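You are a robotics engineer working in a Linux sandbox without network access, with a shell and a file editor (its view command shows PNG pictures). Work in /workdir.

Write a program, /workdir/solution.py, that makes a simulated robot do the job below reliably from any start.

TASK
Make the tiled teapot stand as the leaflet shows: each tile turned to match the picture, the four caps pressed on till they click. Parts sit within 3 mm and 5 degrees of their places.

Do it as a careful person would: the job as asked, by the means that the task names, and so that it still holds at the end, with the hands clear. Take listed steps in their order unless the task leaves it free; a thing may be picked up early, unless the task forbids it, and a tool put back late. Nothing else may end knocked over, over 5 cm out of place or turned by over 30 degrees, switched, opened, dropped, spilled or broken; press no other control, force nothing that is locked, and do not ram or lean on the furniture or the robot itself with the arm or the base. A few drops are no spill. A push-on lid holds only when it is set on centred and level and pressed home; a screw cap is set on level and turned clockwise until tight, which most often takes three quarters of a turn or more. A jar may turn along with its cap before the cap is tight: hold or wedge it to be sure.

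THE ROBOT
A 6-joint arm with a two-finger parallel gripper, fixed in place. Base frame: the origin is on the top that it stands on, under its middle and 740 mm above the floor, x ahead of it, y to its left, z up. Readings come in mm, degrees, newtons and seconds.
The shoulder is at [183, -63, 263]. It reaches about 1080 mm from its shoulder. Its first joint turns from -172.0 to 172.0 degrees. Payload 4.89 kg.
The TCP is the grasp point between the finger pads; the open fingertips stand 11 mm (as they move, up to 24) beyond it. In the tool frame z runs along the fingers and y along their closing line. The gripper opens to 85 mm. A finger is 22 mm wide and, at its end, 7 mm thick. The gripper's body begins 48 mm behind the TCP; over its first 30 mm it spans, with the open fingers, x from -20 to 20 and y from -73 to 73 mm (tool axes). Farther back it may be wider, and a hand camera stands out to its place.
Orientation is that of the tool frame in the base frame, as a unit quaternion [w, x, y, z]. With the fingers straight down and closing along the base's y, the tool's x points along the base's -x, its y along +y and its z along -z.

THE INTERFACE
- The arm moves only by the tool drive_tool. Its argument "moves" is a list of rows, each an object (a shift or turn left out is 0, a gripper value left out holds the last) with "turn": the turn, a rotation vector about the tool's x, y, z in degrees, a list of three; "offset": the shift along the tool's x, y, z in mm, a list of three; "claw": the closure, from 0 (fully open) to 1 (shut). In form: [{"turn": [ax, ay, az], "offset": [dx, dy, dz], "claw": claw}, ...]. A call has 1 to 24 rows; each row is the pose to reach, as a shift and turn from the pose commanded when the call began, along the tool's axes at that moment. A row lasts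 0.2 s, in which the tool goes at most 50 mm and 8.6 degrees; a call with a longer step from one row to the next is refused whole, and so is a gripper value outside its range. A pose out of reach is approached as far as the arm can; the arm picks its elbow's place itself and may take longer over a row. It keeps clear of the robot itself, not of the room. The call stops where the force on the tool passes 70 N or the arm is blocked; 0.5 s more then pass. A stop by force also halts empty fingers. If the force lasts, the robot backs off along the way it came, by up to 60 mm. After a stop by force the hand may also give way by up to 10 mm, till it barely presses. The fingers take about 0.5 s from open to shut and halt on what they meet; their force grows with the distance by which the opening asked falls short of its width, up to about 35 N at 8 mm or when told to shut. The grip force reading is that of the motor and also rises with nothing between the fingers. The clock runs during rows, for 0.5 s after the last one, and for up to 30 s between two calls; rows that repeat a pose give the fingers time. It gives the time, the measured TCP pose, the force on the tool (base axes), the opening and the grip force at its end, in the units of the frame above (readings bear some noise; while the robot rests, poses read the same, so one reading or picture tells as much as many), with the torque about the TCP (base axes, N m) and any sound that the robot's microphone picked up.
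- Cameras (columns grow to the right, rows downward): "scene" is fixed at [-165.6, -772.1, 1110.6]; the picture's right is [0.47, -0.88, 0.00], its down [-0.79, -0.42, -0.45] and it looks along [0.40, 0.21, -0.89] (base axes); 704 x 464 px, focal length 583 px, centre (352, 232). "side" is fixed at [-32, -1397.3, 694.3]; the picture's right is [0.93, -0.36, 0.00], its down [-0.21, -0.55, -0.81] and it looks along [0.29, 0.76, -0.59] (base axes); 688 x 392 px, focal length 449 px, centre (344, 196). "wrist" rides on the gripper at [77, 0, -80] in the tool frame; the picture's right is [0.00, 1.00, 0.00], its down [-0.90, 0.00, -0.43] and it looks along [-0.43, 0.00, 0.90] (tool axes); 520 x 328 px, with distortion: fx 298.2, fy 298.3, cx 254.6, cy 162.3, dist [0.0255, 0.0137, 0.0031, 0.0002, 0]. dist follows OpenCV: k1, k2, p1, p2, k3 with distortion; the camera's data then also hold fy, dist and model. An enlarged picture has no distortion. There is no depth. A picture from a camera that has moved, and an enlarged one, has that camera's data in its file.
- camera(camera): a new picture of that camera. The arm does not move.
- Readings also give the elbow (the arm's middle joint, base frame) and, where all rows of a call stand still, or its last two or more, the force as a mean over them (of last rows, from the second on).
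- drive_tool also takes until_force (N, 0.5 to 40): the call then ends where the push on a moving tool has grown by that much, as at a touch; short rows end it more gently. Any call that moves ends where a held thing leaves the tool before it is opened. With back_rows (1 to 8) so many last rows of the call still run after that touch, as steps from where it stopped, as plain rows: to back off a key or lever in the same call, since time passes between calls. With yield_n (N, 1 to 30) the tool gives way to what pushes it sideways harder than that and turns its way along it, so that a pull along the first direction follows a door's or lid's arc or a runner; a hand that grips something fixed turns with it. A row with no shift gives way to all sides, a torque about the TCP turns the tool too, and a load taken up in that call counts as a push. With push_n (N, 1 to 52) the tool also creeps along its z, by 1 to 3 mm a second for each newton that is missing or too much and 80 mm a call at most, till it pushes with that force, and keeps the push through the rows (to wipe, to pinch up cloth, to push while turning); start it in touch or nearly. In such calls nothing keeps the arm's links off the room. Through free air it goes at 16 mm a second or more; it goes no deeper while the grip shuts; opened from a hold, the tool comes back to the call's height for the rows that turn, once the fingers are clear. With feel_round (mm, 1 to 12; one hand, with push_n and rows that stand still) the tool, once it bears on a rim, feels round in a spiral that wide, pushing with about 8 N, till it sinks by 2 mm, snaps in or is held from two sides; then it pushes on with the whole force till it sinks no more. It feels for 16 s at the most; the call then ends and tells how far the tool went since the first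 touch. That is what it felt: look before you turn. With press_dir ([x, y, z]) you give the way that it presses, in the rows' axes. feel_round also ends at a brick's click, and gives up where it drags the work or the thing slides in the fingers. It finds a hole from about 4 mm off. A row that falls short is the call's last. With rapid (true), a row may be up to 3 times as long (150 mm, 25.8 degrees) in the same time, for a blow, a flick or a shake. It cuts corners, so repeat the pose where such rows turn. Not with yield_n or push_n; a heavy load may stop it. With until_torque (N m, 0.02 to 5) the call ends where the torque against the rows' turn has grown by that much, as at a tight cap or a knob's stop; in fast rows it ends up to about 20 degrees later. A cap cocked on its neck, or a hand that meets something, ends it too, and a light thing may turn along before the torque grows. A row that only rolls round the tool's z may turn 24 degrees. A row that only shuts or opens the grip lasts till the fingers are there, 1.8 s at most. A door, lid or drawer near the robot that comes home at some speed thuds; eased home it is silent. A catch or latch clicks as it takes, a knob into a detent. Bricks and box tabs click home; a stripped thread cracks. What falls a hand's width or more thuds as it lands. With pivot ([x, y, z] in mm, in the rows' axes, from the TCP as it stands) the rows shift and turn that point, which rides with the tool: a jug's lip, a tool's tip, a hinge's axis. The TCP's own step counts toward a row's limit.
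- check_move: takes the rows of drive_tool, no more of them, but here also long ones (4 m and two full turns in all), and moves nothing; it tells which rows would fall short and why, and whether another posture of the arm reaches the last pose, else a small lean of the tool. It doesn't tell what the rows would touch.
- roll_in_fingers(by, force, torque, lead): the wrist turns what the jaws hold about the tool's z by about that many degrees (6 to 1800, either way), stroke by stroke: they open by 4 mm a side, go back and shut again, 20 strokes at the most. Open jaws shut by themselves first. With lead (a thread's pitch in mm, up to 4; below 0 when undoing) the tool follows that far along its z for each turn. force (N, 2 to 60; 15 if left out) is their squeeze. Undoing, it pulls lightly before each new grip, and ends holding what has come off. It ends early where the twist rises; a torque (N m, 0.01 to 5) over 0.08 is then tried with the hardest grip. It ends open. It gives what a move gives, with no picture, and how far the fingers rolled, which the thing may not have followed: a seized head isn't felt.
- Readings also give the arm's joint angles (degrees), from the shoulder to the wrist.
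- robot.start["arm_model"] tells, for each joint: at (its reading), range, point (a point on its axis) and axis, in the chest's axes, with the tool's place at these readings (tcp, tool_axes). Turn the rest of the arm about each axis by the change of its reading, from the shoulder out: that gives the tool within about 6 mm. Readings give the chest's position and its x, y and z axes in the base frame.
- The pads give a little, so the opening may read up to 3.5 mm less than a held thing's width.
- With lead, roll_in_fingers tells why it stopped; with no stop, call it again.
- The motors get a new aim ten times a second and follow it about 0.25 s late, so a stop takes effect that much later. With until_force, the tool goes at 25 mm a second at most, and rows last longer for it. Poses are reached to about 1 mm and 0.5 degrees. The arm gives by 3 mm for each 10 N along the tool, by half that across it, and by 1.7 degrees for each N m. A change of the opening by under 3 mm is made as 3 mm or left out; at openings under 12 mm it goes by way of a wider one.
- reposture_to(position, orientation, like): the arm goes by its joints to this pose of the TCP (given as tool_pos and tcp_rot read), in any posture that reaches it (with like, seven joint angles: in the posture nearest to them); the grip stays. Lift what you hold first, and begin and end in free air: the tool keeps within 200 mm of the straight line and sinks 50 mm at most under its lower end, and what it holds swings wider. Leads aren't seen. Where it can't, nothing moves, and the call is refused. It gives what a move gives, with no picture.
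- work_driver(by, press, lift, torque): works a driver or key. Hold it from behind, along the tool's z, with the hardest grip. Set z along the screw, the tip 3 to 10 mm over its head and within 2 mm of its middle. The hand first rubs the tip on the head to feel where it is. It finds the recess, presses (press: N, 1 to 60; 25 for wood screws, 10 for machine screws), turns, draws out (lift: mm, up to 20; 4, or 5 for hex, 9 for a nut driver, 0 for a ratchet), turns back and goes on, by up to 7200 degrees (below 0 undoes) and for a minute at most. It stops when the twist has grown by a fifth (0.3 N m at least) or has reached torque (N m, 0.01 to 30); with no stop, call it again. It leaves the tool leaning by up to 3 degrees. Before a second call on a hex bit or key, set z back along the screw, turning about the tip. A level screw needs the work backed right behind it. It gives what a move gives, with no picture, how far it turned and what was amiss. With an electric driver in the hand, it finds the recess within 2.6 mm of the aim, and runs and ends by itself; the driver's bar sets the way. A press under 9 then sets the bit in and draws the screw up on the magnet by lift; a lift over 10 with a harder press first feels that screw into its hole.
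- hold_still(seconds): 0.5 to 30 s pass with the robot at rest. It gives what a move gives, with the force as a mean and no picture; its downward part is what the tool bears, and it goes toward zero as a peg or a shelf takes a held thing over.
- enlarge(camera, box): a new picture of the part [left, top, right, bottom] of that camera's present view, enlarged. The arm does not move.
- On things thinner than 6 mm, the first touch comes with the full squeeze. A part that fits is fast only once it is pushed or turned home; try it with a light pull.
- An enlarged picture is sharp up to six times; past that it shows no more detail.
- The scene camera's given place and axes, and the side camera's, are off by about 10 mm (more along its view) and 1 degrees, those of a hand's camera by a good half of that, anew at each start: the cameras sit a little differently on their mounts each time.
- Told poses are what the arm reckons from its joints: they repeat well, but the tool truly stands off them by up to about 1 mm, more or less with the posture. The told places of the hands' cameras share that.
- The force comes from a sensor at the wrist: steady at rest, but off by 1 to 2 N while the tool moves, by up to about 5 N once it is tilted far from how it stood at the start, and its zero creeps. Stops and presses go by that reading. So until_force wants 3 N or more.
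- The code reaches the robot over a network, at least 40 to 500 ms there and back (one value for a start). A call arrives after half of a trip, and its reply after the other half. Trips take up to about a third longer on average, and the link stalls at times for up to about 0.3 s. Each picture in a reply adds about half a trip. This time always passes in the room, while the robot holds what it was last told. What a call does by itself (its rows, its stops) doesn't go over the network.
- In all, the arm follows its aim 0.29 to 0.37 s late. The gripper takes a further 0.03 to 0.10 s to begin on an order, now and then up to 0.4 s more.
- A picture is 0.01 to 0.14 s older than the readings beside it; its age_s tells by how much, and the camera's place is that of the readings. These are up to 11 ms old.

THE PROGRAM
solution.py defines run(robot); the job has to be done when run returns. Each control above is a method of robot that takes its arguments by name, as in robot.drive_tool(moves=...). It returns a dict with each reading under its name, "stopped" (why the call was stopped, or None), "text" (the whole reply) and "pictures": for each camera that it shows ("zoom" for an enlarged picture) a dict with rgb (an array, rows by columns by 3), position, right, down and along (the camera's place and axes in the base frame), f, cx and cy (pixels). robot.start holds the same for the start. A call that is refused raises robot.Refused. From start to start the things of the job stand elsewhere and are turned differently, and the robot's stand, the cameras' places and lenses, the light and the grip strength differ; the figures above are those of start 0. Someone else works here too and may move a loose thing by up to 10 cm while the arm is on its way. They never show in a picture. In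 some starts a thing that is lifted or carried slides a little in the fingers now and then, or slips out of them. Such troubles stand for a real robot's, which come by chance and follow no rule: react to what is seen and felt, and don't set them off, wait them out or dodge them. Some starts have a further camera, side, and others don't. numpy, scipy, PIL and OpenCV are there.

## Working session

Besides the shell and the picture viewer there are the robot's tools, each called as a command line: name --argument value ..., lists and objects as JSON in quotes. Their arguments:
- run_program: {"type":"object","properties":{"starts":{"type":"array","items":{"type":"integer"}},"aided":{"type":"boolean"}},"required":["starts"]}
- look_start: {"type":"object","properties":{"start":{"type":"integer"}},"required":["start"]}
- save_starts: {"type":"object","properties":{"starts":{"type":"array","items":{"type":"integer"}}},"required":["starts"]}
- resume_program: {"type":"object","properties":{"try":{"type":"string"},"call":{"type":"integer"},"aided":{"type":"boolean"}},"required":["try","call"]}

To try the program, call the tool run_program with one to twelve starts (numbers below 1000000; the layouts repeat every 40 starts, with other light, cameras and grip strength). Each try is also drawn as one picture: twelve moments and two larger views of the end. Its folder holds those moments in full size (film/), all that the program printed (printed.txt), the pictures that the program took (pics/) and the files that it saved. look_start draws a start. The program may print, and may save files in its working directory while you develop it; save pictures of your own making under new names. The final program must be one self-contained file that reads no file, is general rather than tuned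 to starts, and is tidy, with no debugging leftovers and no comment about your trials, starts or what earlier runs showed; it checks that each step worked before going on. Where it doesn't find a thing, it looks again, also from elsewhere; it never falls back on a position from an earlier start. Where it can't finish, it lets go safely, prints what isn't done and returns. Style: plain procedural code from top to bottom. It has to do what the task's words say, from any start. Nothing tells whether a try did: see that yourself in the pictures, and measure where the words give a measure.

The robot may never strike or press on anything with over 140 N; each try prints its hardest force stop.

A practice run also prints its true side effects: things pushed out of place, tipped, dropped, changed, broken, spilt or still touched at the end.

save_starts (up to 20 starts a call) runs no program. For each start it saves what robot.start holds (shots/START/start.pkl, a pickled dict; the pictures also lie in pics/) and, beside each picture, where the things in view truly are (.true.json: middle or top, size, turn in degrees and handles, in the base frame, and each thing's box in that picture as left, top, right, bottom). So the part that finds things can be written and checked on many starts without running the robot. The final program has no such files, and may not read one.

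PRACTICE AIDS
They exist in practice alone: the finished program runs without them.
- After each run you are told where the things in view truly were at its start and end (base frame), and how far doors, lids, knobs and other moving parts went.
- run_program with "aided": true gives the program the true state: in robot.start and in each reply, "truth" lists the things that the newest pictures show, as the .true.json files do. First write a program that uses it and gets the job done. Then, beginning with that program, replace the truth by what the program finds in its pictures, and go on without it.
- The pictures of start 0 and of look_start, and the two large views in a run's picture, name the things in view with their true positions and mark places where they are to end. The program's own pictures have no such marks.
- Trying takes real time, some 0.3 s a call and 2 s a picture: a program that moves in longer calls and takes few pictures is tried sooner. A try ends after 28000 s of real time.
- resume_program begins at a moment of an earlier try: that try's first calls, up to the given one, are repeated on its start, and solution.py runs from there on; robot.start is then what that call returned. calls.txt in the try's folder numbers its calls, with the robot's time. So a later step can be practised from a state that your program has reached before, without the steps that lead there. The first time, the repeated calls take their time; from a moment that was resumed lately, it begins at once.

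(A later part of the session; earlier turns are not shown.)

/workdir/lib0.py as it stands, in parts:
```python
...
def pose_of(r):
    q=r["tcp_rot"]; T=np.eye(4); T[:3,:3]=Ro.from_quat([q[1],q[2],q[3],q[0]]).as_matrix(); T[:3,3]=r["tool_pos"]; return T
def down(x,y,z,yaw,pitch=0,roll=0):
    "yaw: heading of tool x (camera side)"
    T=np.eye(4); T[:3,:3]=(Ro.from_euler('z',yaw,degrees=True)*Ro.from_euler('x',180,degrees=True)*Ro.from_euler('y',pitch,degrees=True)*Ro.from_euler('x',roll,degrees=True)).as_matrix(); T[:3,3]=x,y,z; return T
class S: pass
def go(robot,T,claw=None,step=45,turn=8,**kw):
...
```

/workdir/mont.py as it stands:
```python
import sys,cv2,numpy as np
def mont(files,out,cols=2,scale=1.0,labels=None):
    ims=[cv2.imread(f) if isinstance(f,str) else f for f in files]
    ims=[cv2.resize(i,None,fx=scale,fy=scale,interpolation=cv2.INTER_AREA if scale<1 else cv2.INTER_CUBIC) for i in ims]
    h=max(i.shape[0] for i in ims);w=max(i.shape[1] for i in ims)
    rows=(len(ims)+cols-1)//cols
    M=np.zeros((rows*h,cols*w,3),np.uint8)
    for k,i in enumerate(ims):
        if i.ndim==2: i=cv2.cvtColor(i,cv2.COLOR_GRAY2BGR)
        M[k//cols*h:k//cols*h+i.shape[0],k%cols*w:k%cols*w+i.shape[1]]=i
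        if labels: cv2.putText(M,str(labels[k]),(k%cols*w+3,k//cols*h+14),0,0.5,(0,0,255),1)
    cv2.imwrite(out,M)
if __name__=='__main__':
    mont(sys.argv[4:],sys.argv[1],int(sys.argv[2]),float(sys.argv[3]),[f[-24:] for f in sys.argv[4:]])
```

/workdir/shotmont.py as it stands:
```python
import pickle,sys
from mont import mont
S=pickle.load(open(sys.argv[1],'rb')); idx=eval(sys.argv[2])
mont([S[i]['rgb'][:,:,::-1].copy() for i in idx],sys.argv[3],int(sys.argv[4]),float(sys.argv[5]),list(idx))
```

View /workdir/tmp/a.png

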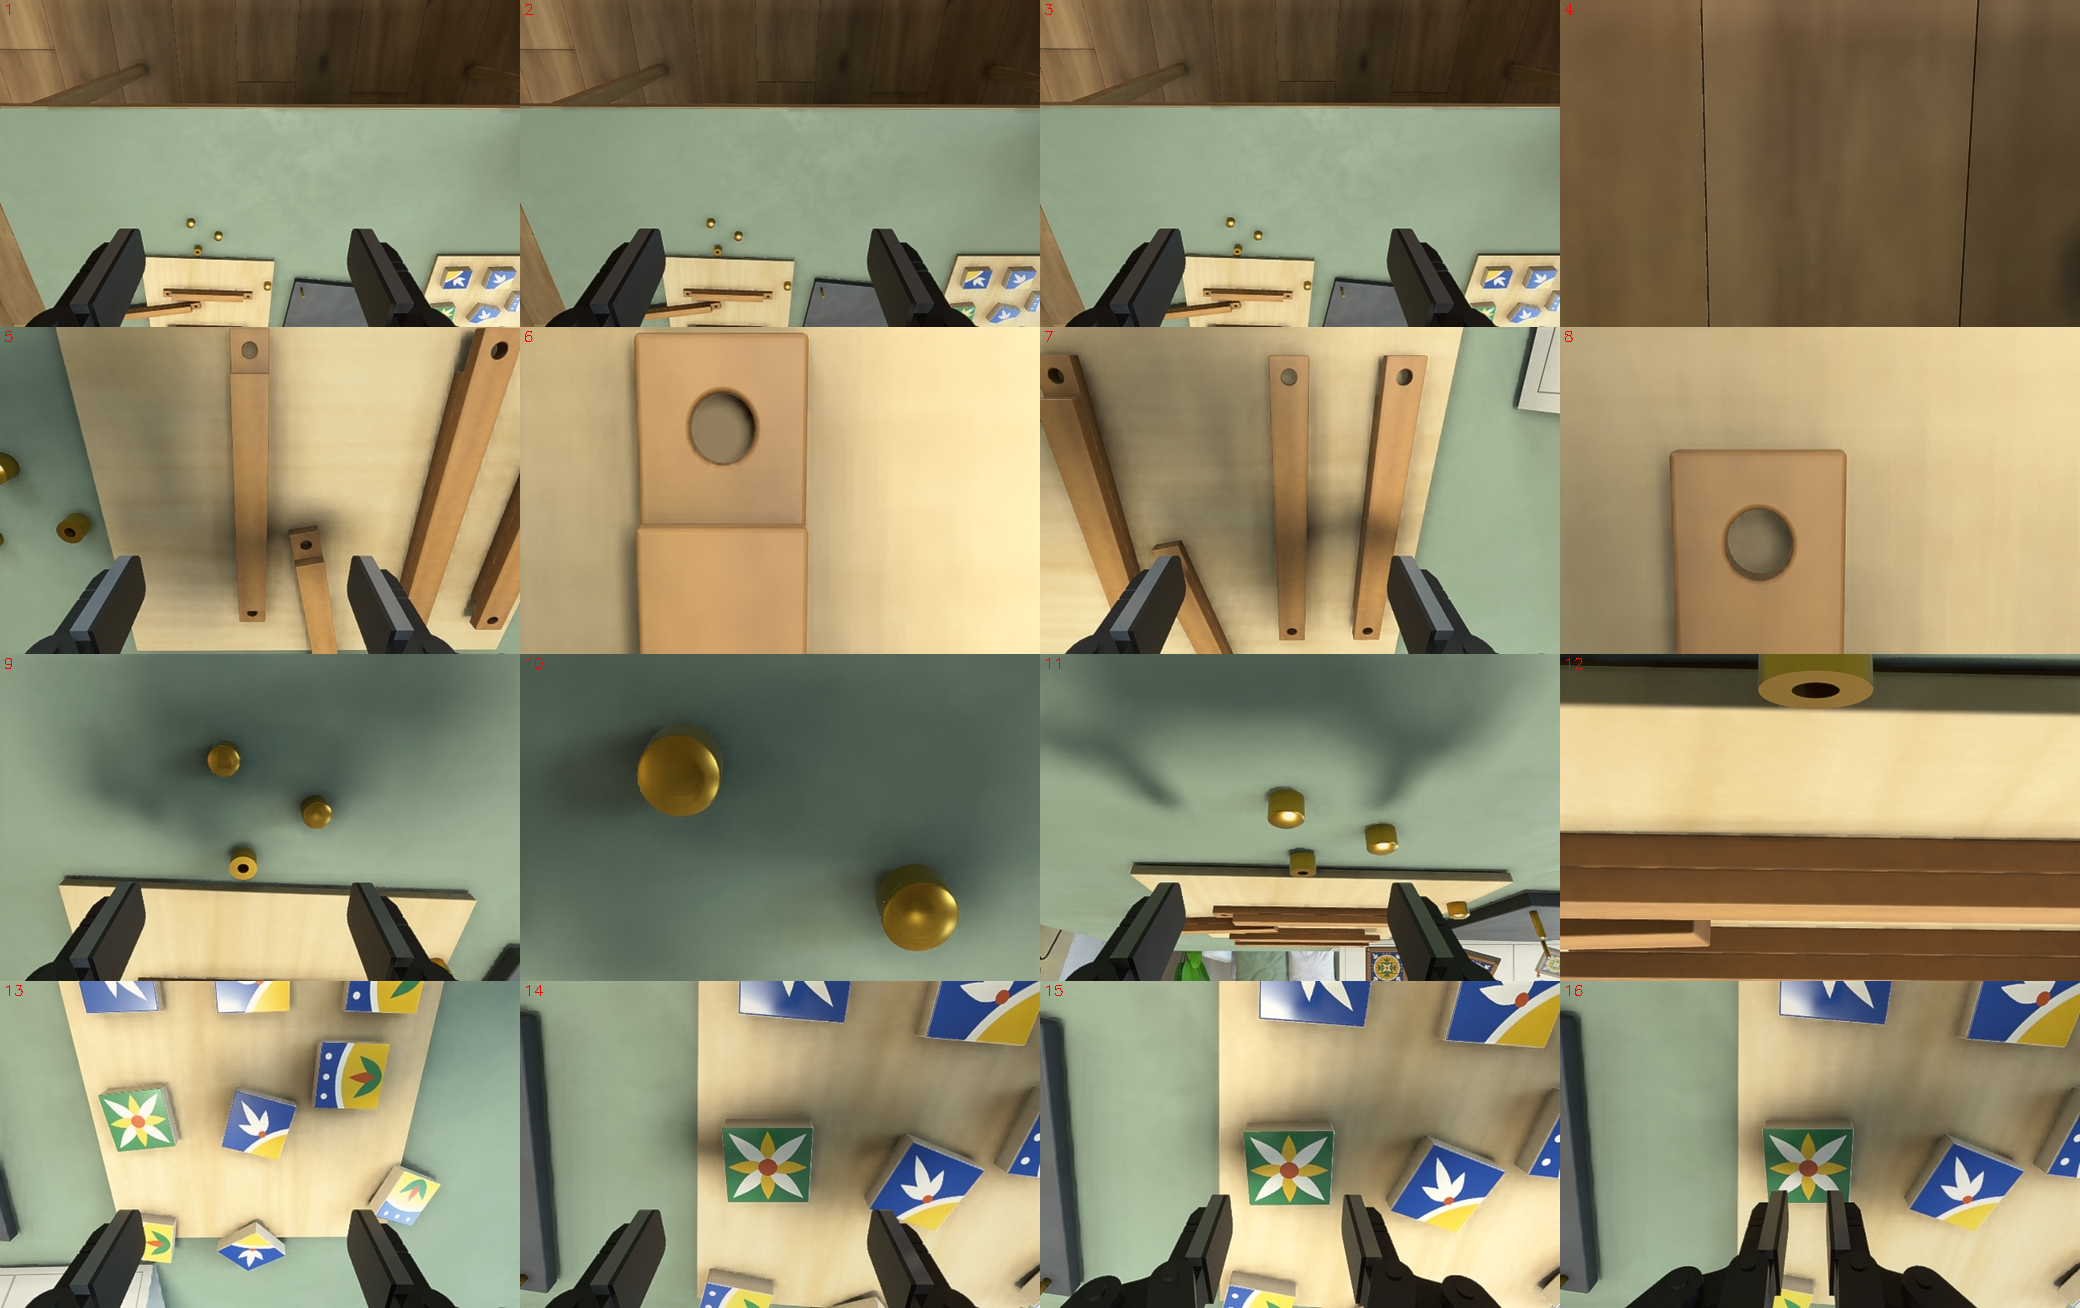

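```bash
cd /workdir; cat lib0.py > solution.py; cat >> solution.py <<'E'
def run(robot):
    S.r=robot.start
    shots=[]
    def shot(box=None):
        r=robot.camera(camera="wrist") if box is None else robot.enlarge(camera="wrist",box=box)
        p=dict(list(r["pictures"].values())[0]); p["T"]=pose_of(S.r); p["truth"]=r.get("truth"); shots.append(p); return p
    def rel(tag,rows,**kw):
        S.r=robot.drive_tool(moves=[dict(offset=list(o[:3]),turn=list(o[3:]) or [0,0,0]) for o in rows],**kw)
        T=pose_of(S.r); E=np.linalg.inv(T0)@T
        p=shot([200,100,320,176])
        C=np.eye(4);C[:3,:3]=np.array([p["right"],p["down"],p["along"]]).T;C[:3,3]=p["position"]
        if not hasattr(S,"X"): S.X=np.linalg.inv(T)@C
        E2=np.linalg.inv(T0)@C@np.linalg.inv(S.X)
        print(len(shots)-1,tag,E[:3,3].round(2),Ro.from_matrix(E[:3,:3]).as_rotvec(degrees=True).round(2),'cam',E2[:3,3].round(2),Ro.from_matrix(E2[:3,:3]).as_rotvec(degrees=True).round(2),S.r["ft_force"],S.r["time_s"])
    ft=[t for t in robot.start["truth"] if "flower" in t["name"]][0]["centre"]
    T0=down(ft[0],ft[1],70,180)
    go(robot,T0)
    for i in range(5): rel("null",[(0,0,0)])
    for i in range(3): rel("null4",[(0,0,0)]*4)
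    for i in range(2):
        S.r=robot.hold_still(seconds=1); print(S.r["tool_pos"],S.r["tcp_rot"],shot([200,100,320,176])["position"])
    for i in range(6): rel("x+.2",[(0.2,0,0)]*2)
    for i in range(6): rel("x-.2",[(-0.2,0,0)]*2)
    for i in range(4): rel("y+.3",[(0,0.3,0)]*2)
    for i in range(4): rel("y-.3",[(0,-0.3,0)]*2)
    for i in range(4): rel("z+4",[(0,0,4)]*2)
    rel("z-16",[(0,0,-16)]*2)
    for i in range(2):
        rel("z+16 uf",[(0,0,16)],until_force=5)
        rel("z-16",[(0,0,-16)]*2)
    for i in range(4): rel("rz",[(0,0,0,0,0,0.2)]*2)
    for i in range(4): rel("rz-",[(0,0,0,0,0,-0.2)]*2)
    b=[t for t in robot.start["truth"] if "base" in t["name"]][0]
    x,y=b["centre"][:2]; a=b["yaw"]-90
    print(len(shots))
    go(robot,down(x,y,200,a)); shot([0,0,520,328])
    go(robot,down(x,y,100,a)); shot([0,0,520,328])
    P=down(x,y,70,a)@np.array([0,82,0,1])
    go(robot,down(P[0],P[1],70,a)); shot([0,0,520,328]); shot([200,0,320,76]); shot([200,252,320,328])
    P=down(x,y,70,a)@np.array([82,82,0,1])
    go(robot,down(P[0],P[1],60,a)); shot([0,0,520,328]); shot([190,130,330,218])
    go(robot,down(P[0],P[1],60,a,-35)); shot([0,0,520,328]); shot([170,80,350,193])
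    pickle.dump(shots,open("shots.pkl","wb"))
E
```

```text
(no output)
```

run_program --starts '[1]' --aided true

```text
start 1: the program ran to its end; ended at 74 s after 109 calls; force stops 0; side effects: none; picture: runs/004_start1/film.png
truly, at the start (base frame, mm): slate base middle [347.0, -564.0, 18.0], turned -105.0 degrees; flower tile middle [296.0, -376.0, 16.0], turned 95.0 degrees; border tile middle [220.0, -174.0, 16.0], turned -2.0 degrees; corner tile middle [461.0, -243.0, 13.0], turned 117.0 degrees; border tile middle [313.0, -222.0, 16.0], turned -107.0 degrees; corner tile middle [220.0, -260.0, 16.0], turned 2.0 degrees; border tile middle [395.0, -377.0, 16.0], turned -11.0 degrees; corner tile middle [299.0, -290.0, 16.0], turned 4.0 degrees; border tile middle [421.0, -125.0, 15.0], turned -121.0 degrees; corner tile middle [220.0, -346.0, 16.0], turned -178.0 degrees; frame rail middle [273.0, -858.0, 16.0], turned -85.0 degrees; frame rail middle [341.0, -807.0, 16.0], turned 98.0 degrees; frame rail middle [382.0, -850.0, 16.0], turned -85.0 degrees; frame rail middle [434.0, -846.0, 16.0], turned -85.0 degrees; corner cap middle [185.0, -768.0, 15.0], turned -153.0 degrees; corner cap middle [191.0, -908.0, 15.0], turned 123.0 degrees
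truly, at the end (base frame, mm): slate base middle [347.0, -564.0, 18.0], turned -105.0 degrees; flower tile middle [296.0, -376.0, 16.0], turned 95.0 degrees; border tile middle [220.0, -174.0, 16.0], turned -2.0 degrees; corner tile middle [461.0, -243.0, 13.0], turned 117.0 degrees; border tile middle [313.0, -222.0, 16.0], turned -107.0 degrees; corner tile middle [220.0, -260.0, 16.0], turned 2.0 degrees; border tile middle [395.0, -377.0, 16.0], turned -11.0 degrees; corner tile middle [299.0, -290.0, 16.0], turned 4.0 degrees; border tile middle [421.0, -125.0, 15.0], turned -121.0 degrees; corner tile middle [220.0, -346.0, 16.0], turned -178.0 degrees; frame rail middle [273.0, -858.0, 16.0], turned -85.0 degrees; frame rail middle [341.0, -807.0, 16.0], turned 98.0 degrees; frame rail middle [382.0, -850.0, 16.0], turned -85.0 degrees; frame rail middle [434.0, -846.0, 16.0], turned -85.0 degrees; corner cap middle [185.0, -768.0, 15.0], turned -153.0 degrees; corner cap middle [191.0, -908.0, 15.0], turned 123.0 degrees
 0.12  0.01] [-0.01  0.01 -0.01] [0.0, -0.5, -0.1] 41.2
29 y-.3 [-0.2  0.2  0. ] [ 0.  0. -0.] cam [-0.29  0.12  0.01] [-0.01  0.01 -0.01] [0.0, -0.9, 0.0] 42.6
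30 z+4 [-0.4  0.1  4.1] [ 0.  0. -0.] cam [-0.3  -0.04  4.01] [0.02 0.   0.01] [1.1, -0.8, 0.7] 43.9
31 z+4 [-0.4  0.1  8.2] [ 0.  0. -0.] cam [-0.4   0.01  8.21] [-0.02  0.    0.01] [0.9, -0.2, 0.4] 45.2
32 z+4 [ 0.3 -0.3 11.8] [ 0.  0. -0.] cam [ 0.18 -0.09 11.68] [-0.01 -0.01  0.  ] [-0.1, -0.7, 1.3] 46.5
33 z+4 [ 0.2 -0.3 15.7] [ 0.  0. -0.] cam [ 0.29 -0.43 15.6 ] [ 0.01 -0.01  0.01] [0.7, -0.9, -0.4] 47.8
34 z-16 [0.4 0.  0.4] [ 0.  0. -0.] cam [0.28 0.08 0.19] [-0.01 -0.01  0.02] [1.0, -0.3, -0.2] 49.0
35 z+16 uf [ 0.  -0.1 15.6] [ 0.  0. -0.] cam [ 0.19 -0.03 15.8 ] [ 0.   -0.01  0.02] [0.6, -0.8, 0.1] 50.6
36 z-16 [ 0.3  0.1 -0.1] [ 0.  0. -0.] cam [ 0.19  0.01 -0.2 ] [-0.02 -0.01  0.01] [0.7, -0.6, -0.9] 51.8
37 z+16 uf [ 0.2 -0.2 15.8] [ 0.  0. -0.] cam [ 0.3  -0.22 15.8 ] [-0.01 -0.    0.02] [1.3, -0.5, 0.5] 53.4
38 z-16 [ 0.2  0.  -0.1] [ 0.  0. -0.] cam [ 0.18  0.01 -0.11] [-0.02 -0.01  0.01] [0.1, -0.8, -0.8] 54.6
39 rz [ 0.2 -0.1 -0.1] [ 0.  0. -0.] cam [ 0.18 -0.1  -0.11] [-0.01 -0.01  0.01] [-0.1, -1.0, -1.1] 55.9
40 rz [ 0.1 -0.1  0. ] [ 0.   -0.    0.46] cam [ 0.1   0.11 -0.29] [-0.    0.    0.51] [0.1, -0.4, -0.8] 57.2
41 rz [ 0.1 -0.1 -0.1] [ 0.   -0.    0.46] cam [ 0.1   0.11 -0.29] [0.   0.   0.51] [-0.3, -0.3, -0.6] 58.5
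42 rz [ 0.1 -0.1 -0.1] [ 0.   -0.    0.46] cam [ 0.1   0.11 -0.29] [-0.    0.    0.51] [-0.2, -0.3, -0.8] 59.8
43 rz- [ 0.1 -0.1 -0.1] [ 0.   -0.    0.46] cam [ 0.1   0.11 -0.29] [-0.    0.    0.51] [-0.1, -0.2, -0.7] 61.1
44 rz- [ 0.1 -0.1 -0.1] [ 0.   -0.    0.46] cam [-0.    0.11 -0.29] [-0.    0.    0.51] [0.0, -0.5, -1.1] 62.3
45 rz- [ 0.1 -0.1 -0.1] [ 0.   -0.    0.46] cam [ 0.1   0.11 -0.29] [0.   0.   0.51] [0.0, -0.5, -0.7] 63.6
46 rz- [ 0.1 -0.1  0. ] [ 0.  0. -0.] cam [ 0.16 -0.02 -0.12] [-0.   -0.02  0.02] [0.8, -0.7, -0.5] 64.9
47
go [ 347. -564.  200.] err [0.2 0.5 0.3] [-0.2   0.26  0.06] None [0.6, -0.8, -0.2] 85.1 t 67.0 1.2
go [ 347. -564.  100.] err [ 0.3 -0.9 -0.2] [ 0.05 -0.47  0.06] None [0.3, -0.7, 0.3] 85.1 t 68.5 0.8
go [ 368.2 -484.8   70. ] err [-0.42  0.09  0.6 ] [0.47 0.05 0.17] None [0.8, -1.1, 0.8] 85.1 t 69.8 0.7
go [ 289.  -463.6   60. ] err [ 0.18 -0.13 -0.5 ] [-0.34  0.04 -0.41] None [1.0, -1.1, 0.6] 85.1 t 71.3 0.7
go [ 289.  -463.6   60. ] err [ 0.18 -0.23 -0.3 ] [ 0.24  0.22 -0.02] None [0.2, -1.9, 0.5] 85.1 t 73.3 1.1
```

```bash
cd /workdir; D=runs/004_start1; cat $D/printed.txt | cut -c1-170; python3 shotmont.py $D/shots.pkl 'range(-9,0)' tmp/a.png 3 1
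```

```text
go [ 296. -376.   70.] err [0.2 0.5 0.1] [ 0.    0.11 -0.  ] None [0.3, -0.7, 0.5] 85.1 t 2.5 1.4
0 null [ 0.1  0.1 -0.2] [ 0.  0. -0.] cam [ 0.1  0.1 -0.2] [ 0.  0. -0.] [0.3, -0.5, 0.5] 3.5
1 null [ 0.1  0.1 -0.2] [ 0.  0. -0.] cam [ 0.11  0.1  -0.19] [-0.    0.01  0.  ] [0.5, -0.5, 0.4] 4.5
2 null [ 0.1  0.1 -0.2] [ 0.  0. -0.] cam [ 0.11  0.1  -0.19] [-0.    0.01  0.  ] [0.6, -0.6, 0.5] 5.6
3 null [ 0.1  0.1 -0.2] [ 0.  0. -0.] cam [ 0.1   0.1  -0.19] [-0.  0. -0.] [0.3, -0.9, 0.4] 6.9
4 null [ 0.1  0.1 -0.2] [ 0.  0. -0.] cam [ 0.1   0.1  -0.19] [-0.  0. -0.] [0.5, -0.7, 0.4] 8.0
5 null4 [ 0.1  0.1 -0.2] [ 0.  0. -0.] cam [ 0.11  0.1  -0.19] [-0.    0.01  0.  ] [0.6, -0.8, 0.7] 9.7
6 null4 [ 0.1  0.1 -0.2] [ 0.  0. -0.] cam [ 0.11  0.1  -0.19] [-0.    0.01  0.  ] [0.4, -0.6, 0.8] 11.4
7 null4 [ 0.1  0.1 -0.2] [ 0.  0. -0.] cam [ 0.11  0.1  -0.19] [-0.    0.01  0.  ] [0.2, -0.5, 0.4] 13.1
[295.9, -375.9, 70.2] [0.0, 0.0, 1.0, 0.0] [ 219.9 -376.2  148. ]
[295.9, -375.9, 70.2] [0.0, 0.0, 1.0, 0.0] [ 219.9 -376.2  148. ]
10 x+.2 [ 0.1  0.1 -0.2] [ 0.  0. -0.] cam [ 0.11  0.1  -0.19] [-0.    0.01  0.  ] [0.3, -0.6, 0.3] 17.8
11 x+.2 [ 0.1  0.1 -0.2] [ 0.  0. -0.] cam [ 0.11  0.1  -0.19] [-0.    0.01  0.  ] [0.2, -0.7, 0.3] 19.1
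12 x+.2 [ 0.5 -0.1 -0.1] [ 0.  0. -0.] cam [ 0.71  0.07 -0.19] [0.   0.01 0.01] [0.1, -0.8, 0.4] 20.4
13 x+.2 [ 0.5 -0.1 -0.1] [ 0.  0. -0.] cam [ 0.71  0.08 -0.19] [-0.    0.01  0.01] [-0.4, -0.8, 0.1] 21.6
14 x+.2 [ 0.5 -0.1 -0.1] [ 0.  0. -0.] cam [ 0.7   0.09 -0.19] [-0.01  0.    0.01] [-0.2, -0.7, 0.2] 22.9
15 x+.2 [ 0.5 -0.1 -0.1] [ 0.  0. -0.] cam [ 0.71  0.09 -0.19] [-0.01  0.01  0.01] [-0.3, -0.7, 0.2] 24.2
16 x-.2 [ 0.5 -0.1 -0.1] [ 0.  0. -0.] cam [ 0.71  0.08 -0.19] [-0.    0.01  0.01] [-0.3, -0.9, 0.1] 25.4
17 x-.2 [ 0.5 -0.1 -0.1] [ 0.  0. -0.] cam [ 0.7   0.08 -0.19] [-0.    0.    0.01] [-0.1, -0.7, 0.2] 26.7
18 x-.2 [ 0.5 -0.1 -0.1] [ 0.  0. -0.] cam [ 0.71  0.08 -0.19] [-0.    0.01  0.01] [-0.1, -0.6, 0.5] 28.0
19 x-.2 [ 0.5 -0.1 -0.1] [ 0.  0. -0.] cam [ 0.71  0.09 -0.19] [-0.01  0.01  0.01] [-0.1, -0.8, 0.2] 29.3
20 x-.2 [ 0.5 -0.1 -0.1] [ 0.  0. -0.] cam [ 0.71  0.09 -0.19] [-0.01  0.01  0.01] [-0.2, -0.8, 0.4] 30.6
21 x-.2 [ 0.5 -0.1 -0.1] [ 0.  0. -0.] cam [ 0.71  0.08 -0.19] [-0.    0.01  0.01] [0.0, -0.9, 0.2] 31.8
22 y+.3 [-0.3 -0.1 -0.2] [ 0.  0. -0.] cam [-0.09 -0.02  0.01] [-0.01  0.01  0.01] [-0.4, -0.7, -0.1] 33.1
23 y+.3 [-0.3 -0.2 -0.2] [ 0.  0. -0.] cam [-0.1  -0.02 -0.09] [-0.    0.    0.01] [-0.1, -1.0, -0.1] 34.4
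24 y+.3 [-0.3  0.8 -0.2] [ 0.  0. -0.] cam [-0.13  1.18 -0.12] [-0.   -0.02  0.01] [-0.1, -0.8, -0.1] 35.7
25 y+.3 [-0.3  0.8 -0.2] [ 0.  0. -0.] cam [-0.13  1.19 -0.12] [-0.01 -0.02  0.02] [-0.1, -1.0, 0.2] 37.0
26 y-.3 [-0.3  0.8 -0.2] [ 0.  0. -0.] cam [-0.13  1.18 -0.12] [-0.   -0.02  0.02] [0.1, -1.0, -0.2] 38.2
27 y-.3 [-0.3  0.8 -0.2] [ 0.  0. -0.] cam [-0.13  1.18 -0.12] [-0.   -0.02  0.02] [-0.1, -1.0, 0.0] 39.5
28 y-.3 [-0.2  0.1  0. ] [ 0.  0. -0.] cam [-0.29  0.12  0.01] [-0.01  0.01 -0.01] [0.0, -0.5, -0.1] 41.2
29 y-.3 [-0.2  0.2  0. ] [ 0.  0. -0.] cam [-0.29  0.12  0.01] [-0.01  0.01 -0.01] [0.0, -0.9, 0.0] 42.6
30 z+4 [-0.4  0.1  4.1] [ 0.  0. -0.] cam [-0.3  -0.04  4.01] [0.02 0.   0.01] [1.1, -0.8, 0.7] 43.9
31 z+4 [-0.4  0.1  8.2] [ 0.  0. -0.] cam [-0.4   0.01  8.21] [-0.02  0.    0.01] [0.9, -0.2, 0.4] 45.2
32 z+4 [ 0.3 -0.3 11.8] [ 0.  0. -0.] cam [ 0.18 -0.09 11.68] [-0.01 -0.01  0.  ] [-0.1, -0.7, 1.3] 46.5
33 z+4 [ 0.2 -0.3 15.7] [ 0.  0. -0.] cam [ 0.29 -0.43 15.6 ] [ 0.01 -0.01  0.01] [0.7, -0.9, -0.4] 47.8
34 z-16 [0.4 0.  0.4] [ 0.  0. -0.] cam [0.28 0.08 0.19] [-0.01 -0.01  0.02] [1.0, -0.3, -0.2] 49.0
35 z+16 uf [ 0.  -0.1 15.6] [ 0.  0. -0.] cam [ 0.19 -0.03 15.8 ] [ 0.   -0.01  0.02] [0.6, -0.8, 0.1] 50.6
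36 z-16 [ 0.3  0.1 -0.1] [ 0.  0. -0.] cam [ 0.19  0.01 -0.2 ] [-0.02 -0.01  0.01] [0.7, -0.6, -0.9] 51.8
37 z+16 uf [ 0.2 -0.2 15.8] [ 0.  0. -0.] cam [ 0.3  -0.22 15.8 ] [-0.01 -0.    0.02] [1.3, -0.5, 0.5] 53.4
38 z-16 [ 0.2  0.  -0.1] [ 0.  0. -0.] cam [ 0.18  0.01 -0.11] [-0.02 -0.01  0.01] [0.1, -0.8, -0.8] 54.6
39 rz [ 0.2 -0.1 -0.1] [ 0.  0. -0.] cam [ 0.18 -0.1  -0.11] [-0.01 -0.01  0.01] [-0.1, -1.0, -1.1] 55.9
40 rz [ 0.1 -0.1  0. ] [ 0.   -0.    0.46] cam [ 0.1   0.11 -0.29] [-0.    0.    0.51] [0.1, -0.4, -0.8] 57.2
41 rz [ 0.1 -0.1 -0.1] [ 0.   -0.    0.46] cam [ 0.1   0.11 -0.29] [0.   0.   0.51] [-0.3, -0.3, -0.6] 58.5
42 rz [ 0.1 -0.1 -0.1] [ 0.   -0.    0.46] cam [ 0.1   0.11 -0.29] [-0.    0.    0.51] [-0.2, -0.3, -0.8] 59.8
43 rz- [ 0.1 -0.1 -0.1] [ 0.   -0.    0.46] cam [ 0.1   0.11 -0.29] [-0.    0.    0.51] [-0.1, -0.2, -0.7] 61.1
44 rz- [ 0.1 -0.1 -0.1] [ 0.   -0.    0.46] cam [-0.    0.11 -0.29] [-0.    0.    0.51] [0.0, -0.5, -1.1] 62.3
45 rz- [ 0.1 -0.1 -0.1] [ 0.   -0.    0.46] cam [ 0.1   0.11 -0.29] [0.   0.   0.51] [0.0, -0.5, -0.7] 63.6
46 rz- [ 0.1 -0.1  0. ] [ 0.  0. -0.] cam [ 0.16 -0.02 -0.12] [-0.   -0.02  0.02] [0.8, -0.7, -0.5] 64.9
47
go [ 347. -564.  200.] err [0.2 0.5 0.3] [-0.2   0.26  0.06] None [0.6, -0.8, -0.2] 85.1 t 67.0 1.2
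go [ 347. -564.  100.] err [ 0.3 -0.9 -0.2] [ 0.05 -0.47  0.06] None [0.3, -0.7, 0.3] 85.1 t 68.5 0.8
go [ 368.2 -484.8   70. ] err [-0.42  0.09  0.6 ] [0.47 0.05 0.17] None [0.8, -1.1, 0.8] 85.1 t 69.8 0.7
go [ 289.  -463.6   60. ] err [ 0.18 -0.13 -0.5 ] [-0.34  0.04 -0.41] None [1.0, -1.1, 0.6] 85.1 t 71.3 0.7
go [ 289.  -463.6   60. ] err [ 0.18 -0.23 -0.3 ] [ 0.24  0.22 -0.02] None [0.2, -1.9, 0.5] 85.1 t 73.3 1.1
```

View /workdir/tmp/a.png

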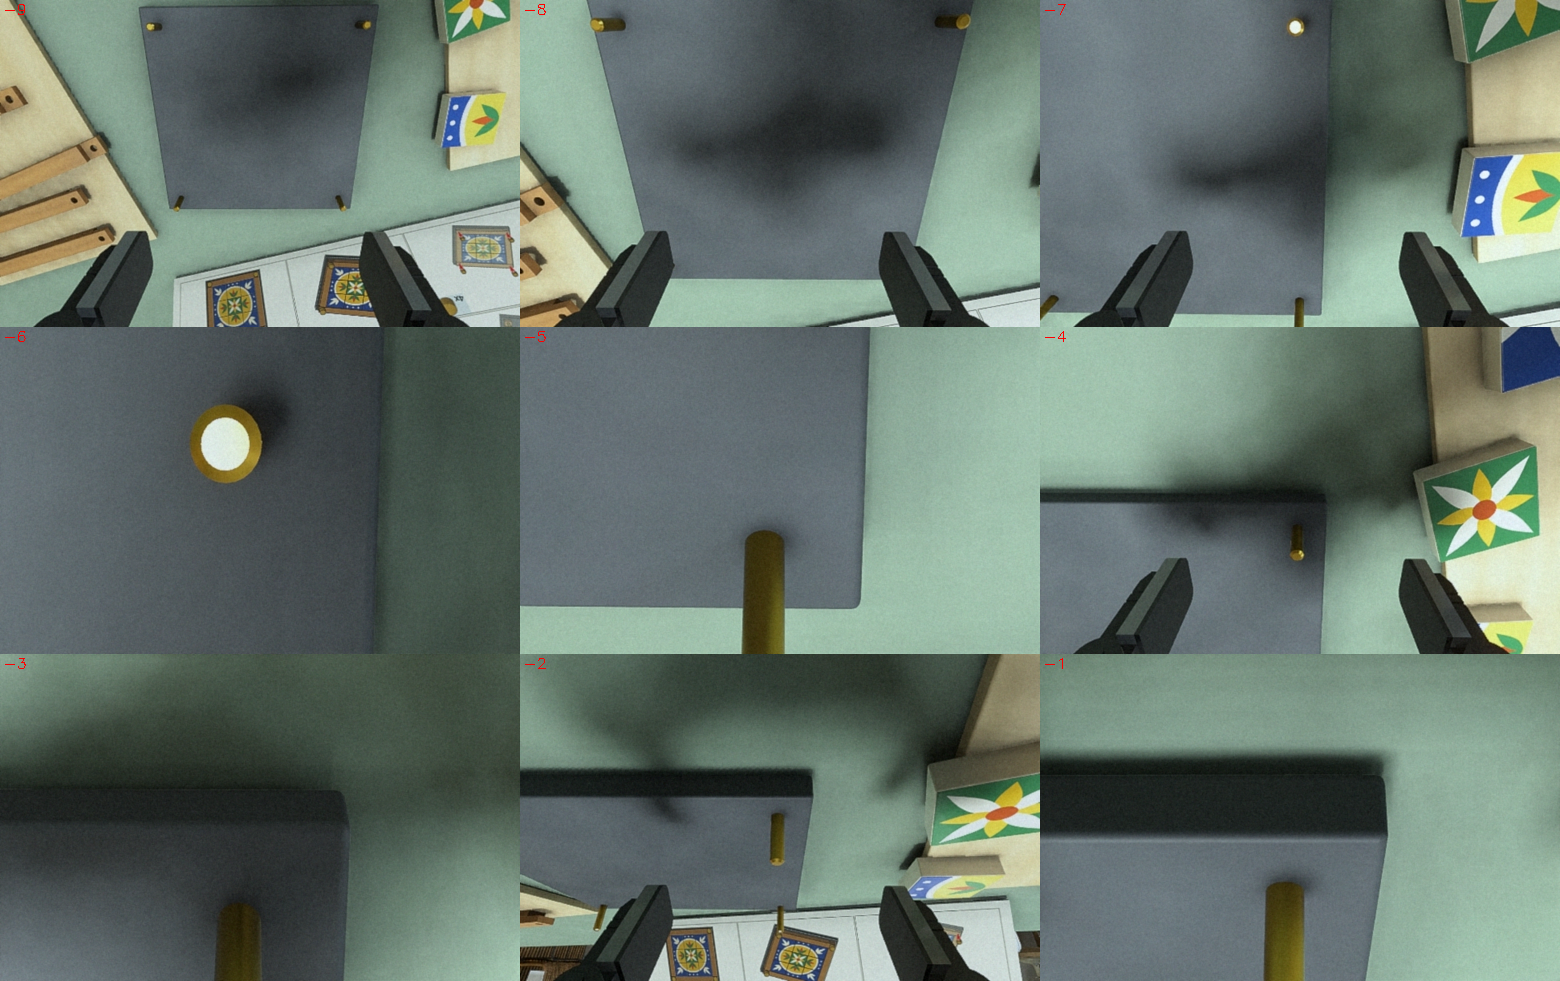

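```bash
cd /workdir; python3 - <<'E'
import pickle,cv2,numpy as np
S=pickle.load(open('runs/004_start1/shots.pkl','rb'))
g=lambda p: cv2.GaussianBlur(p['rgb'][:,:,0].astype(np.float32),(0,0),1.5)
cv2.imwrite('tmp/a.png',S[0]['rgb'][:,:,::-1])
a=g(S[0]); hsv=cv2.cvtColor(S[0]['rgb'],cv2.COLOR_RGB2HSV)
m=((hsv[...,0]>55)&(hsv[...,0]<95)&(hsv[...,1]>90)).astype(np.uint8)
m=cv2.morphologyEx(m,cv2.MORPH_OPEN,np.ones((5,5)))
hull=cv2.convexHull(cv2.findNonZero(m)); x,y,w,h=cv2.boundingRect(hull); print(x,y,w,h,S[0]['f'])
x+=40;y+=20;w-=80;h-=40
t=a[y:y+h,x:x+w]
L=[l for l in open('runs/004_start1/printed.txt')][1:]
W=np.array([[1,0,x],[0,1,y]],np.float32)
for i in list(range(30))+[34,36]+list(range(38,47)):
    W=np.array([[1,0,x],[0,1,y]],np.float32)
    cc,W=cv2.findTransformECC(t,g(S[i]),W,cv2.MOTION_AFFINE,(3,200,1e-7),None,1)
    c=W@[w/2,h/2,1]-[x+w/2,y+h/2]
    k=147/S[0]['f']
    print(L[i][:40].ljust(42),'dx',round(c[1]*k/0.86,2),'dy',round(-c[0]*k,2),'scale',round((W[0,0]-1)*147,2),'rot',round(np.degrees(W[1,0])/0.86,2),round(cc,4))
E
```

```text
10 229 416 98 1285.5
0 null [ 0.1  0.1 -0.2] [ 0.  0. -0.] ca   dx -0.0 dy -0.0 scale 0.0 rot -0.0 1.0
1 null [ 0.1  0.1 -0.2] [ 0.  0. -0.] ca   dx -0.0 dy 0.0 scale 0.07 rot -0.0 0.9988
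2 null [ 0.1  0.1 -0.2] [ 0.  0. -0.] ca   dx 0.0 dy 0.02 scale 0.07 rot -0.0 0.9993
3 null [ 0.1  0.1 -0.2] [ 0.  0. -0.] ca   dx -0.01 dy 0.01 scale 0.05 rot -0.01 0.9992
4 null [ 0.1  0.1 -0.2] [ 0.  0. -0.] ca   dx -0.01 dy 0.01 scale 0.06 rot 0.0 0.9991
5 null4 [ 0.1  0.1 -0.2] [ 0.  0. -0.] c   dx -0.0 dy 0.03 scale 0.11 rot 0.0 0.9993
6 null4 [ 0.1  0.1 -0.2] [ 0.  0. -0.] c   dx 0.01 dy 0.0 scale 0.04 rot 0.0 0.9991
7 null4 [ 0.1  0.1 -0.2] [ 0.  0. -0.] c   dx 0.02 dy 0.01 scale 0.07 rot -0.01 0.9991
[295.9, -375.9, 70.2] [0.0, 0.0, 1.0, 0.   dx 0.01 dy 0.0 scale 0.04 rot -0.01 0.9992
[295.9, -375.9, 70.2] [0.0, 0.0, 1.0, 0.   dx 0.0 dy 0.03 scale 0.04 rot 0.0 0.9992
10 x+.2 [ 0.1  0.1 -0.2] [ 0.  0. -0.] c   dx 0.01 dy 0.01 scale 0.05 rot 0.0 0.9992
11 x+.2 [ 0.1  0.1 -0.2] [ 0.  0. -0.] c   dx 0.0 dy 0.01 scale 0.06 rot 0.0 0.9992
12 x+.2 [ 0.5 -0.1 -0.1] [ 0.  0. -0.] c   dx 0.76 dy -0.07 scale -0.02 rot -0.02 0.9982
13 x+.2 [ 0.5 -0.1 -0.1] [ 0.  0. -0.] c   dx 0.78 dy -0.05 scale 0.1 rot -0.04 0.9983
14 x+.2 [ 0.5 -0.1 -0.1] [ 0.  0. -0.] c   dx 0.77 dy -0.04 scale 0.02 rot -0.04 0.9986
15 x+.2 [ 0.5 -0.1 -0.1] [ 0.  0. -0.] c   dx 0.79 dy -0.05 scale -0.02 rot -0.03 0.9987
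16 x-.2 [ 0.5 -0.1 -0.1] [ 0.  0. -0.] c   dx 0.78 dy -0.04 scale 0.05 rot -0.03 0.9983
17 x-.2 [ 0.5 -0.1 -0.1] [ 0.  0. -0.] c   dx 0.78 dy -0.04 scale -0.02 rot -0.02 0.9982
18 x-.2 [ 0.5 -0.1 -0.1] [ 0.  0. -0.] c   dx 0.78 dy -0.04 scale 0.03 rot -0.03 0.9984
19 x-.2 [ 0.5 -0.1 -0.1] [ 0.  0. -0.] c   dx 0.78 dy -0.04 scale 0.03 rot -0.03 0.9983
20 x-.2 [ 0.5 -0.1 -0.1] [ 0.  0. -0.] c   dx 0.78 dy -0.05 scale 0.02 rot -0.03 0.9984
21 x-.2 [ 0.5 -0.1 -0.1] [ 0.  0. -0.] c   dx 0.79 dy -0.05 scale 0.05 rot -0.03 0.9985
22 y+.3 [-0.3 -0.1 -0.2] [ 0.  0. -0.] c   dx -0.24 dy 0.15 scale 0.34 rot -0.0 0.9973
23 y+.3 [-0.3 -0.2 -0.2] [ 0.  0. -0.] c   dx -0.24 dy 0.13 scale 0.27 rot 0.01 0.9971
24 y+.3 [-0.3  0.8 -0.2] [ 0.  0. -0.] c   dx -0.09 dy 1.11 scale 0.09 rot 0.03 0.9966
25 y+.3 [-0.3  0.8 -0.2] [ 0.  0. -0.] c   dx -0.05 dy 1.12 scale 0.07 rot 0.04 0.997
26 y-.3 [-0.3  0.8 -0.2] [ 0.  0. -0.] c   dx -0.07 dy 1.1 scale 0.07 rot 0.03 0.9969
27 y-.3 [-0.3  0.8 -0.2] [ 0.  0. -0.] c   dx -0.07 dy 1.11 scale 0.08 rot 0.04 0.9968
28 y-.3 [-0.2  0.1  0. ] [ 0.  0. -0.] c   dx -0.21 dy 0.13 scale 0.3 rot 0.01 0.9972
29 y-.3 [-0.2  0.2  0. ] [ 0.  0. -0.] c   dx -0.22 dy 0.15 scale 0.29 rot 0.01 0.9973
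34 z-16 [0.4 0.  0.4] [ 0.  0. -0.] cam    dx 0.48 dy 0.01 scale 0.32 rot -0.02 0.9964
36 z-16 [ 0.3  0.1 -0.1] [ 0.  0. -0.] c   dx 0.16 dy -0.04 scale -0.09 rot -0.03 0.9981
38 z-16 [ 0.2  0.  -0.1] [ 0.  0. -0.] c   dx 0.19 dy 0.08 scale -0.04 rot -0.02 0.998
39 rz [ 0.2 -0.1 -0.1] [ 0.  0. -0.] cam   dx 0.16 dy -0.01 scale 0.01 rot -0.02 0.9981
40 rz [ 0.1 -0.1  0. ] [ 0.   -0.    0.4   dx 0.19 dy 0.17 scale -0.04 rot -0.54 0.9972
41 rz [ 0.1 -0.1 -0.1] [ 0.   -0.    0.4   dx 0.19 dy 0.16 scale -0.02 rot -0.54 0.9972
42 rz [ 0.1 -0.1 -0.1] [ 0.   -0.    0.4   dx 0.19 dy 0.17 scale 0.0 rot -0.54 0.9969
43 rz- [ 0.1 -0.1 -0.1] [ 0.   -0.    0.   dx 0.18 dy 0.17 scale 0.02 rot -0.54 0.9973
44 rz- [ 0.1 -0.1 -0.1] [ 0.   -0.    0.   dx 0.18 dy 0.18 scale 0.03 rot -0.54 0.9974
45 rz- [ 0.1 -0.1 -0.1] [ 0.   -0.    0.   dx 0.18 dy 0.16 scale 0.04 rot -0.55 0.9971
46 rz- [ 0.1 -0.1  0. ] [ 0.  0. -0.] ca   dx 0.2 dy 0.02 scale 0.02 rot -0.02 0.998
```

```bash
cd /workdir; cat lib0.py > solution.py; cat >> solution.py <<'E'
def run(robot):
    S.r=robot.start
    rng=np.random.default_rng(1)
    T0=down(330,-500,90,180)
    go(robot,T0)
    S.r=robot.hold_still(seconds=1)
    cur=np.zeros(3); log=[]
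    def to(p,tag,n=1,rep=2,**kw):
        nonlocal cur
        d=np.array(p,float)-cur
        S.r=robot.drive_tool(moves=[dict(offset=(d*min(k+1,n)/n).tolist()) for k in range(n+rep)],**kw)
        cur=np.array(p,float)
        E=np.linalg.inv(T0)@pose_of(S.r)
        print(tag,cur.round(2),'act',E[:3,3].round(2),'err',(E[:3,3]-cur).round(2)); log.append((tag,cur,E[:3,3],S.r["joint angles"]))
    for i in range(30): to(rng.uniform(-5,5,3),'r5')
    for i in range(20): to(rng.uniform(-1.2,1.2,3),'r1')
    for i in range(8):
        p=rng.uniform(-3,3,3)
        to(p,'a'); to(p+[0,0,20],'down')
    for i in range(6):
        to(rng.uniform(-10,10,3),'away'); to([0,0,0],'back')
    for i in range(12): to([0,0,2*i+2],'z2')
    pickle.dump(log,open("log.pkl","wb"))
E
```

```text
(no output)
```

run_program --starts '[1]'

```text
start 1: the program ran to its end; ended at 126 s after 92 calls; force stops 0; side effects: none; picture: runs/005_start1/film.png
truly, at the start (base frame, mm): slate base middle [347.0, -564.0, 18.0], turned -105.0 degrees; flower tile middle [296.0, -376.0, 16.0], turned 95.0 degrees; border tile middle [220.0, -174.0, 16.0], turned -2.0 degrees; corner tile middle [461.0, -243.0, 13.0], turned 117.0 degrees; border tile middle [313.0, -222.0, 16.0], turned -107.0 degrees; corner tile middle [220.0, -260.0, 16.0], turned 2.0 degrees; border tile middle [395.0, -377.0, 16.0], turned -11.0 degrees; corner tile middle [299.0, -290.0, 16.0], turned 4.0 degrees; border tile middle [421.0, -125.0, 15.0], turned -121.0 degrees; corner tile middle [220.0, -346.0, 16.0], turned -178.0 degrees; frame rail middle [273.0, -858.0, 16.0], turned -85.0 degrees; frame rail middle [341.0, -807.0, 16.0], turned 98.0 degrees; frame rail middle [382.0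, -850.0, 16.0], turned -85.0 degrees; frame rail middle [434.0, -846.0, 16.0], turned -85.0 degrees; corner cap middle [185.0, -768.0, 15.0], turned -153.0 degrees; corner cap middle [191.0, -908.0, 15.0], turned 123.0 degrees
truly, at the end (base frame, mm): slate base middle [347.0, -564.0, 18.0], turned -105.0 degrees; flower tile middle [296.0, -376.0, 16.0], turned 95.0 degrees; border tile middle [220.0, -174.0, 16.0], turned -2.0 degrees; corner tile middle [461.0, -243.0, 13.0], turned 117.0 degrees; border tile middle [313.0, -222.0, 16.0], turned -107.0 degrees; corner tile middle [220.0, -260.0, 16.0], turned 2.0 degrees; border tile middle [395.0, -377.0, 16.0], turned -11.0 degrees; corner tile middle [299.0, -290.0, 16.0], turned 4.0 degrees; border tile middle [421.0, -125.0, 15.0], turned -121.0 degrees; corner tile middle [220.0, -346.0, 16.0], turned -178.0 degrees; frame rail middle [273.0, -858.0, 16.0], turned -85.0 degrees; frame rail middle [341.0, -807.0, 16.0], turned 98.0 degrees; frame rail middle [382.0, -850.0, 16.0], turned -85.0 degrees; frame rail middle [434.0, -846.0, 16.0], turned -85.0 degrees; corner cap middle [185.0, -768.0, 15.0], turned -153.0 degrees; corner cap middle [191.0, -908.0, 15.0], turned 123.0 degrees
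19  0.09 -0.17]
down [ 2.79 -0.59 18.77] act [ 2.5 -0.5 18.6] err [-0.29  0.09 -0.17]
a [ 2.08 -2.25  1.4 ] act [ 2.2 -2.2  1. ] err [ 0.12  0.05 -0.4 ]
down [ 2.08 -2.25 21.4 ] act [ 2.3 -2.4 20.9] err [ 0.22 -0.15 -0.5 ]
a [-1.87 -0.65 -1.61] act [-1.8 -0.6 -1.9] err [ 0.07  0.05 -0.29]
down [-1.87 -0.65 18.39] act [-1.9 -0.7 17.8] err [-0.03 -0.05 -0.59]
a [ 2.05 -0.66  2.85] act [ 2.2 -1.1  2.5] err [ 0.15 -0.44 -0.35]
down [ 2.05 -0.66 22.85] act [ 2.2 -0.1 22.3] err [ 0.15  0.56 -0.55]
a [0.75 1.16 0.13] act [0.7 1.2 0. ] err [-0.05  0.04 -0.13]
down [ 0.75  1.16 20.13] act [ 0.6  0.7 19.9] err [-0.15 -0.46 -0.23]
a [-1.15 -0.63  2.65] act [-1.9 -0.7  2.5] err [-0.75 -0.07 -0.15]
down [-1.15 -0.63 22.65] act [-1.  -0.8 22.1] err [ 0.15 -0.17 -0.55]
a [-1.79  2.93  1.55] act [-1.6  2.6  1.5] err [ 0.19 -0.33 -0.05]
down [-1.79  2.93 21.55] act [-1.6  2.3 21.6] err [ 0.19 -0.63  0.05]
a [-0.84  0.85 -0.71] act [-0.9  0.7 -1.2] err [-0.06 -0.15 -0.49]
down [-0.84  0.85 19.29] act [-0.8  0.7 18.6] err [ 0.04 -0.15 -0.69]
away [-2.37  0.08 -9.67] act [ -1.9   0.  -10. ] err [ 0.47 -0.08 -0.33]
back [0. 0. 0.] act [ 0.1 -0.4 -0.5] err [ 0.1 -0.4 -0.5]
away [-0.13  9.43 -4.29] act [ 0.3  9.  -4.6] err [ 0.43 -0.43 -0.31]
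back [0. 0. 0.] act [-0.2 -0.4 -0.2] err [-0.2 -0.4 -0.2]
away [ 4.96 -1.14 -5.81] act [ 5.2 -1.2 -6.5] err [ 0.24 -0.06 -0.69]
back [0. 0. 0.] act [-0.1 -0.3 -1. ] err [-0.1 -0.3 -1. ]
away [ 8.1  -9.66 -3.93] act [ 8.4 -9.9 -4.1] err [ 0.3  -0.24 -0.17]
back [0. 0. 0.] act [ 0.2 -0.3 -0.9] err [ 0.2 -0.3 -0.9]
away [ 9.98 -4.76  6.98] act [ 9.8 -4.9  6.2] err [-0.18 -0.14 -0.78]
back [0. 0. 0.] act [ 0.1 -0.1 -1. ] err [ 0.1 -0.1 -1. ]
away [2.11 6.12 2.61] act [1.9 5.7 2. ] err [-0.21 -0.42 -0.61]
back [0. 0. 0.] act [ 0.3 -0.2  0.1] err [ 0.3 -0.2  0.1]
z2 [0. 0. 2.] act [ 0.1 -0.4  1.8] err [ 0.1 -0.4 -0.2]
z2 [0. 0. 4.] act [ 0.1 -0.3  3.7] err [ 0.1 -0.3 -0.3]
z2 [0. 0. 6.] act [ 0.1 -0.4  5.6] err [ 0.1 -0.4 -0.4]
z2 [0. 0. 8.] act [ 0.  -0.2  7.8] err [ 0.  -0.2 -0.2]
z2 [ 0.  0. 10.] act [ 0.  -0.4  9.7] err [ 0.  -0.4 -0.3]
z2 [ 0.  0. 12.] act [-0.1 -0.3 12. ] err [-0.1 -0.3  0. ]
z2 [ 0.  0. 14.] act [ 0.  -0.3 13.8] err [ 0.  -0.3 -0.2]
z2 [ 0.  0. 16.] act [ 0.1 -0.3 15.8] err [ 0.1 -0.3 -0.2]
z2 [ 0.  0. 18.] act [ 0.1 -0.3 17.6] err [ 0.1 -0.3 -0.4]
z2 [ 0.  0. 20.] act [-0.1 -0.3 19.7] err [-0.1 -0.3 -0.3]
z2 [ 0.  0. 22.] act [ 0.  -0.3 21.7] err [ 0.  -0.3 -0.3]
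z2 [ 0.  0. 24.] act [-0.2 -0.2 23.7] err [-0.2 -0.2 -0.3]
```

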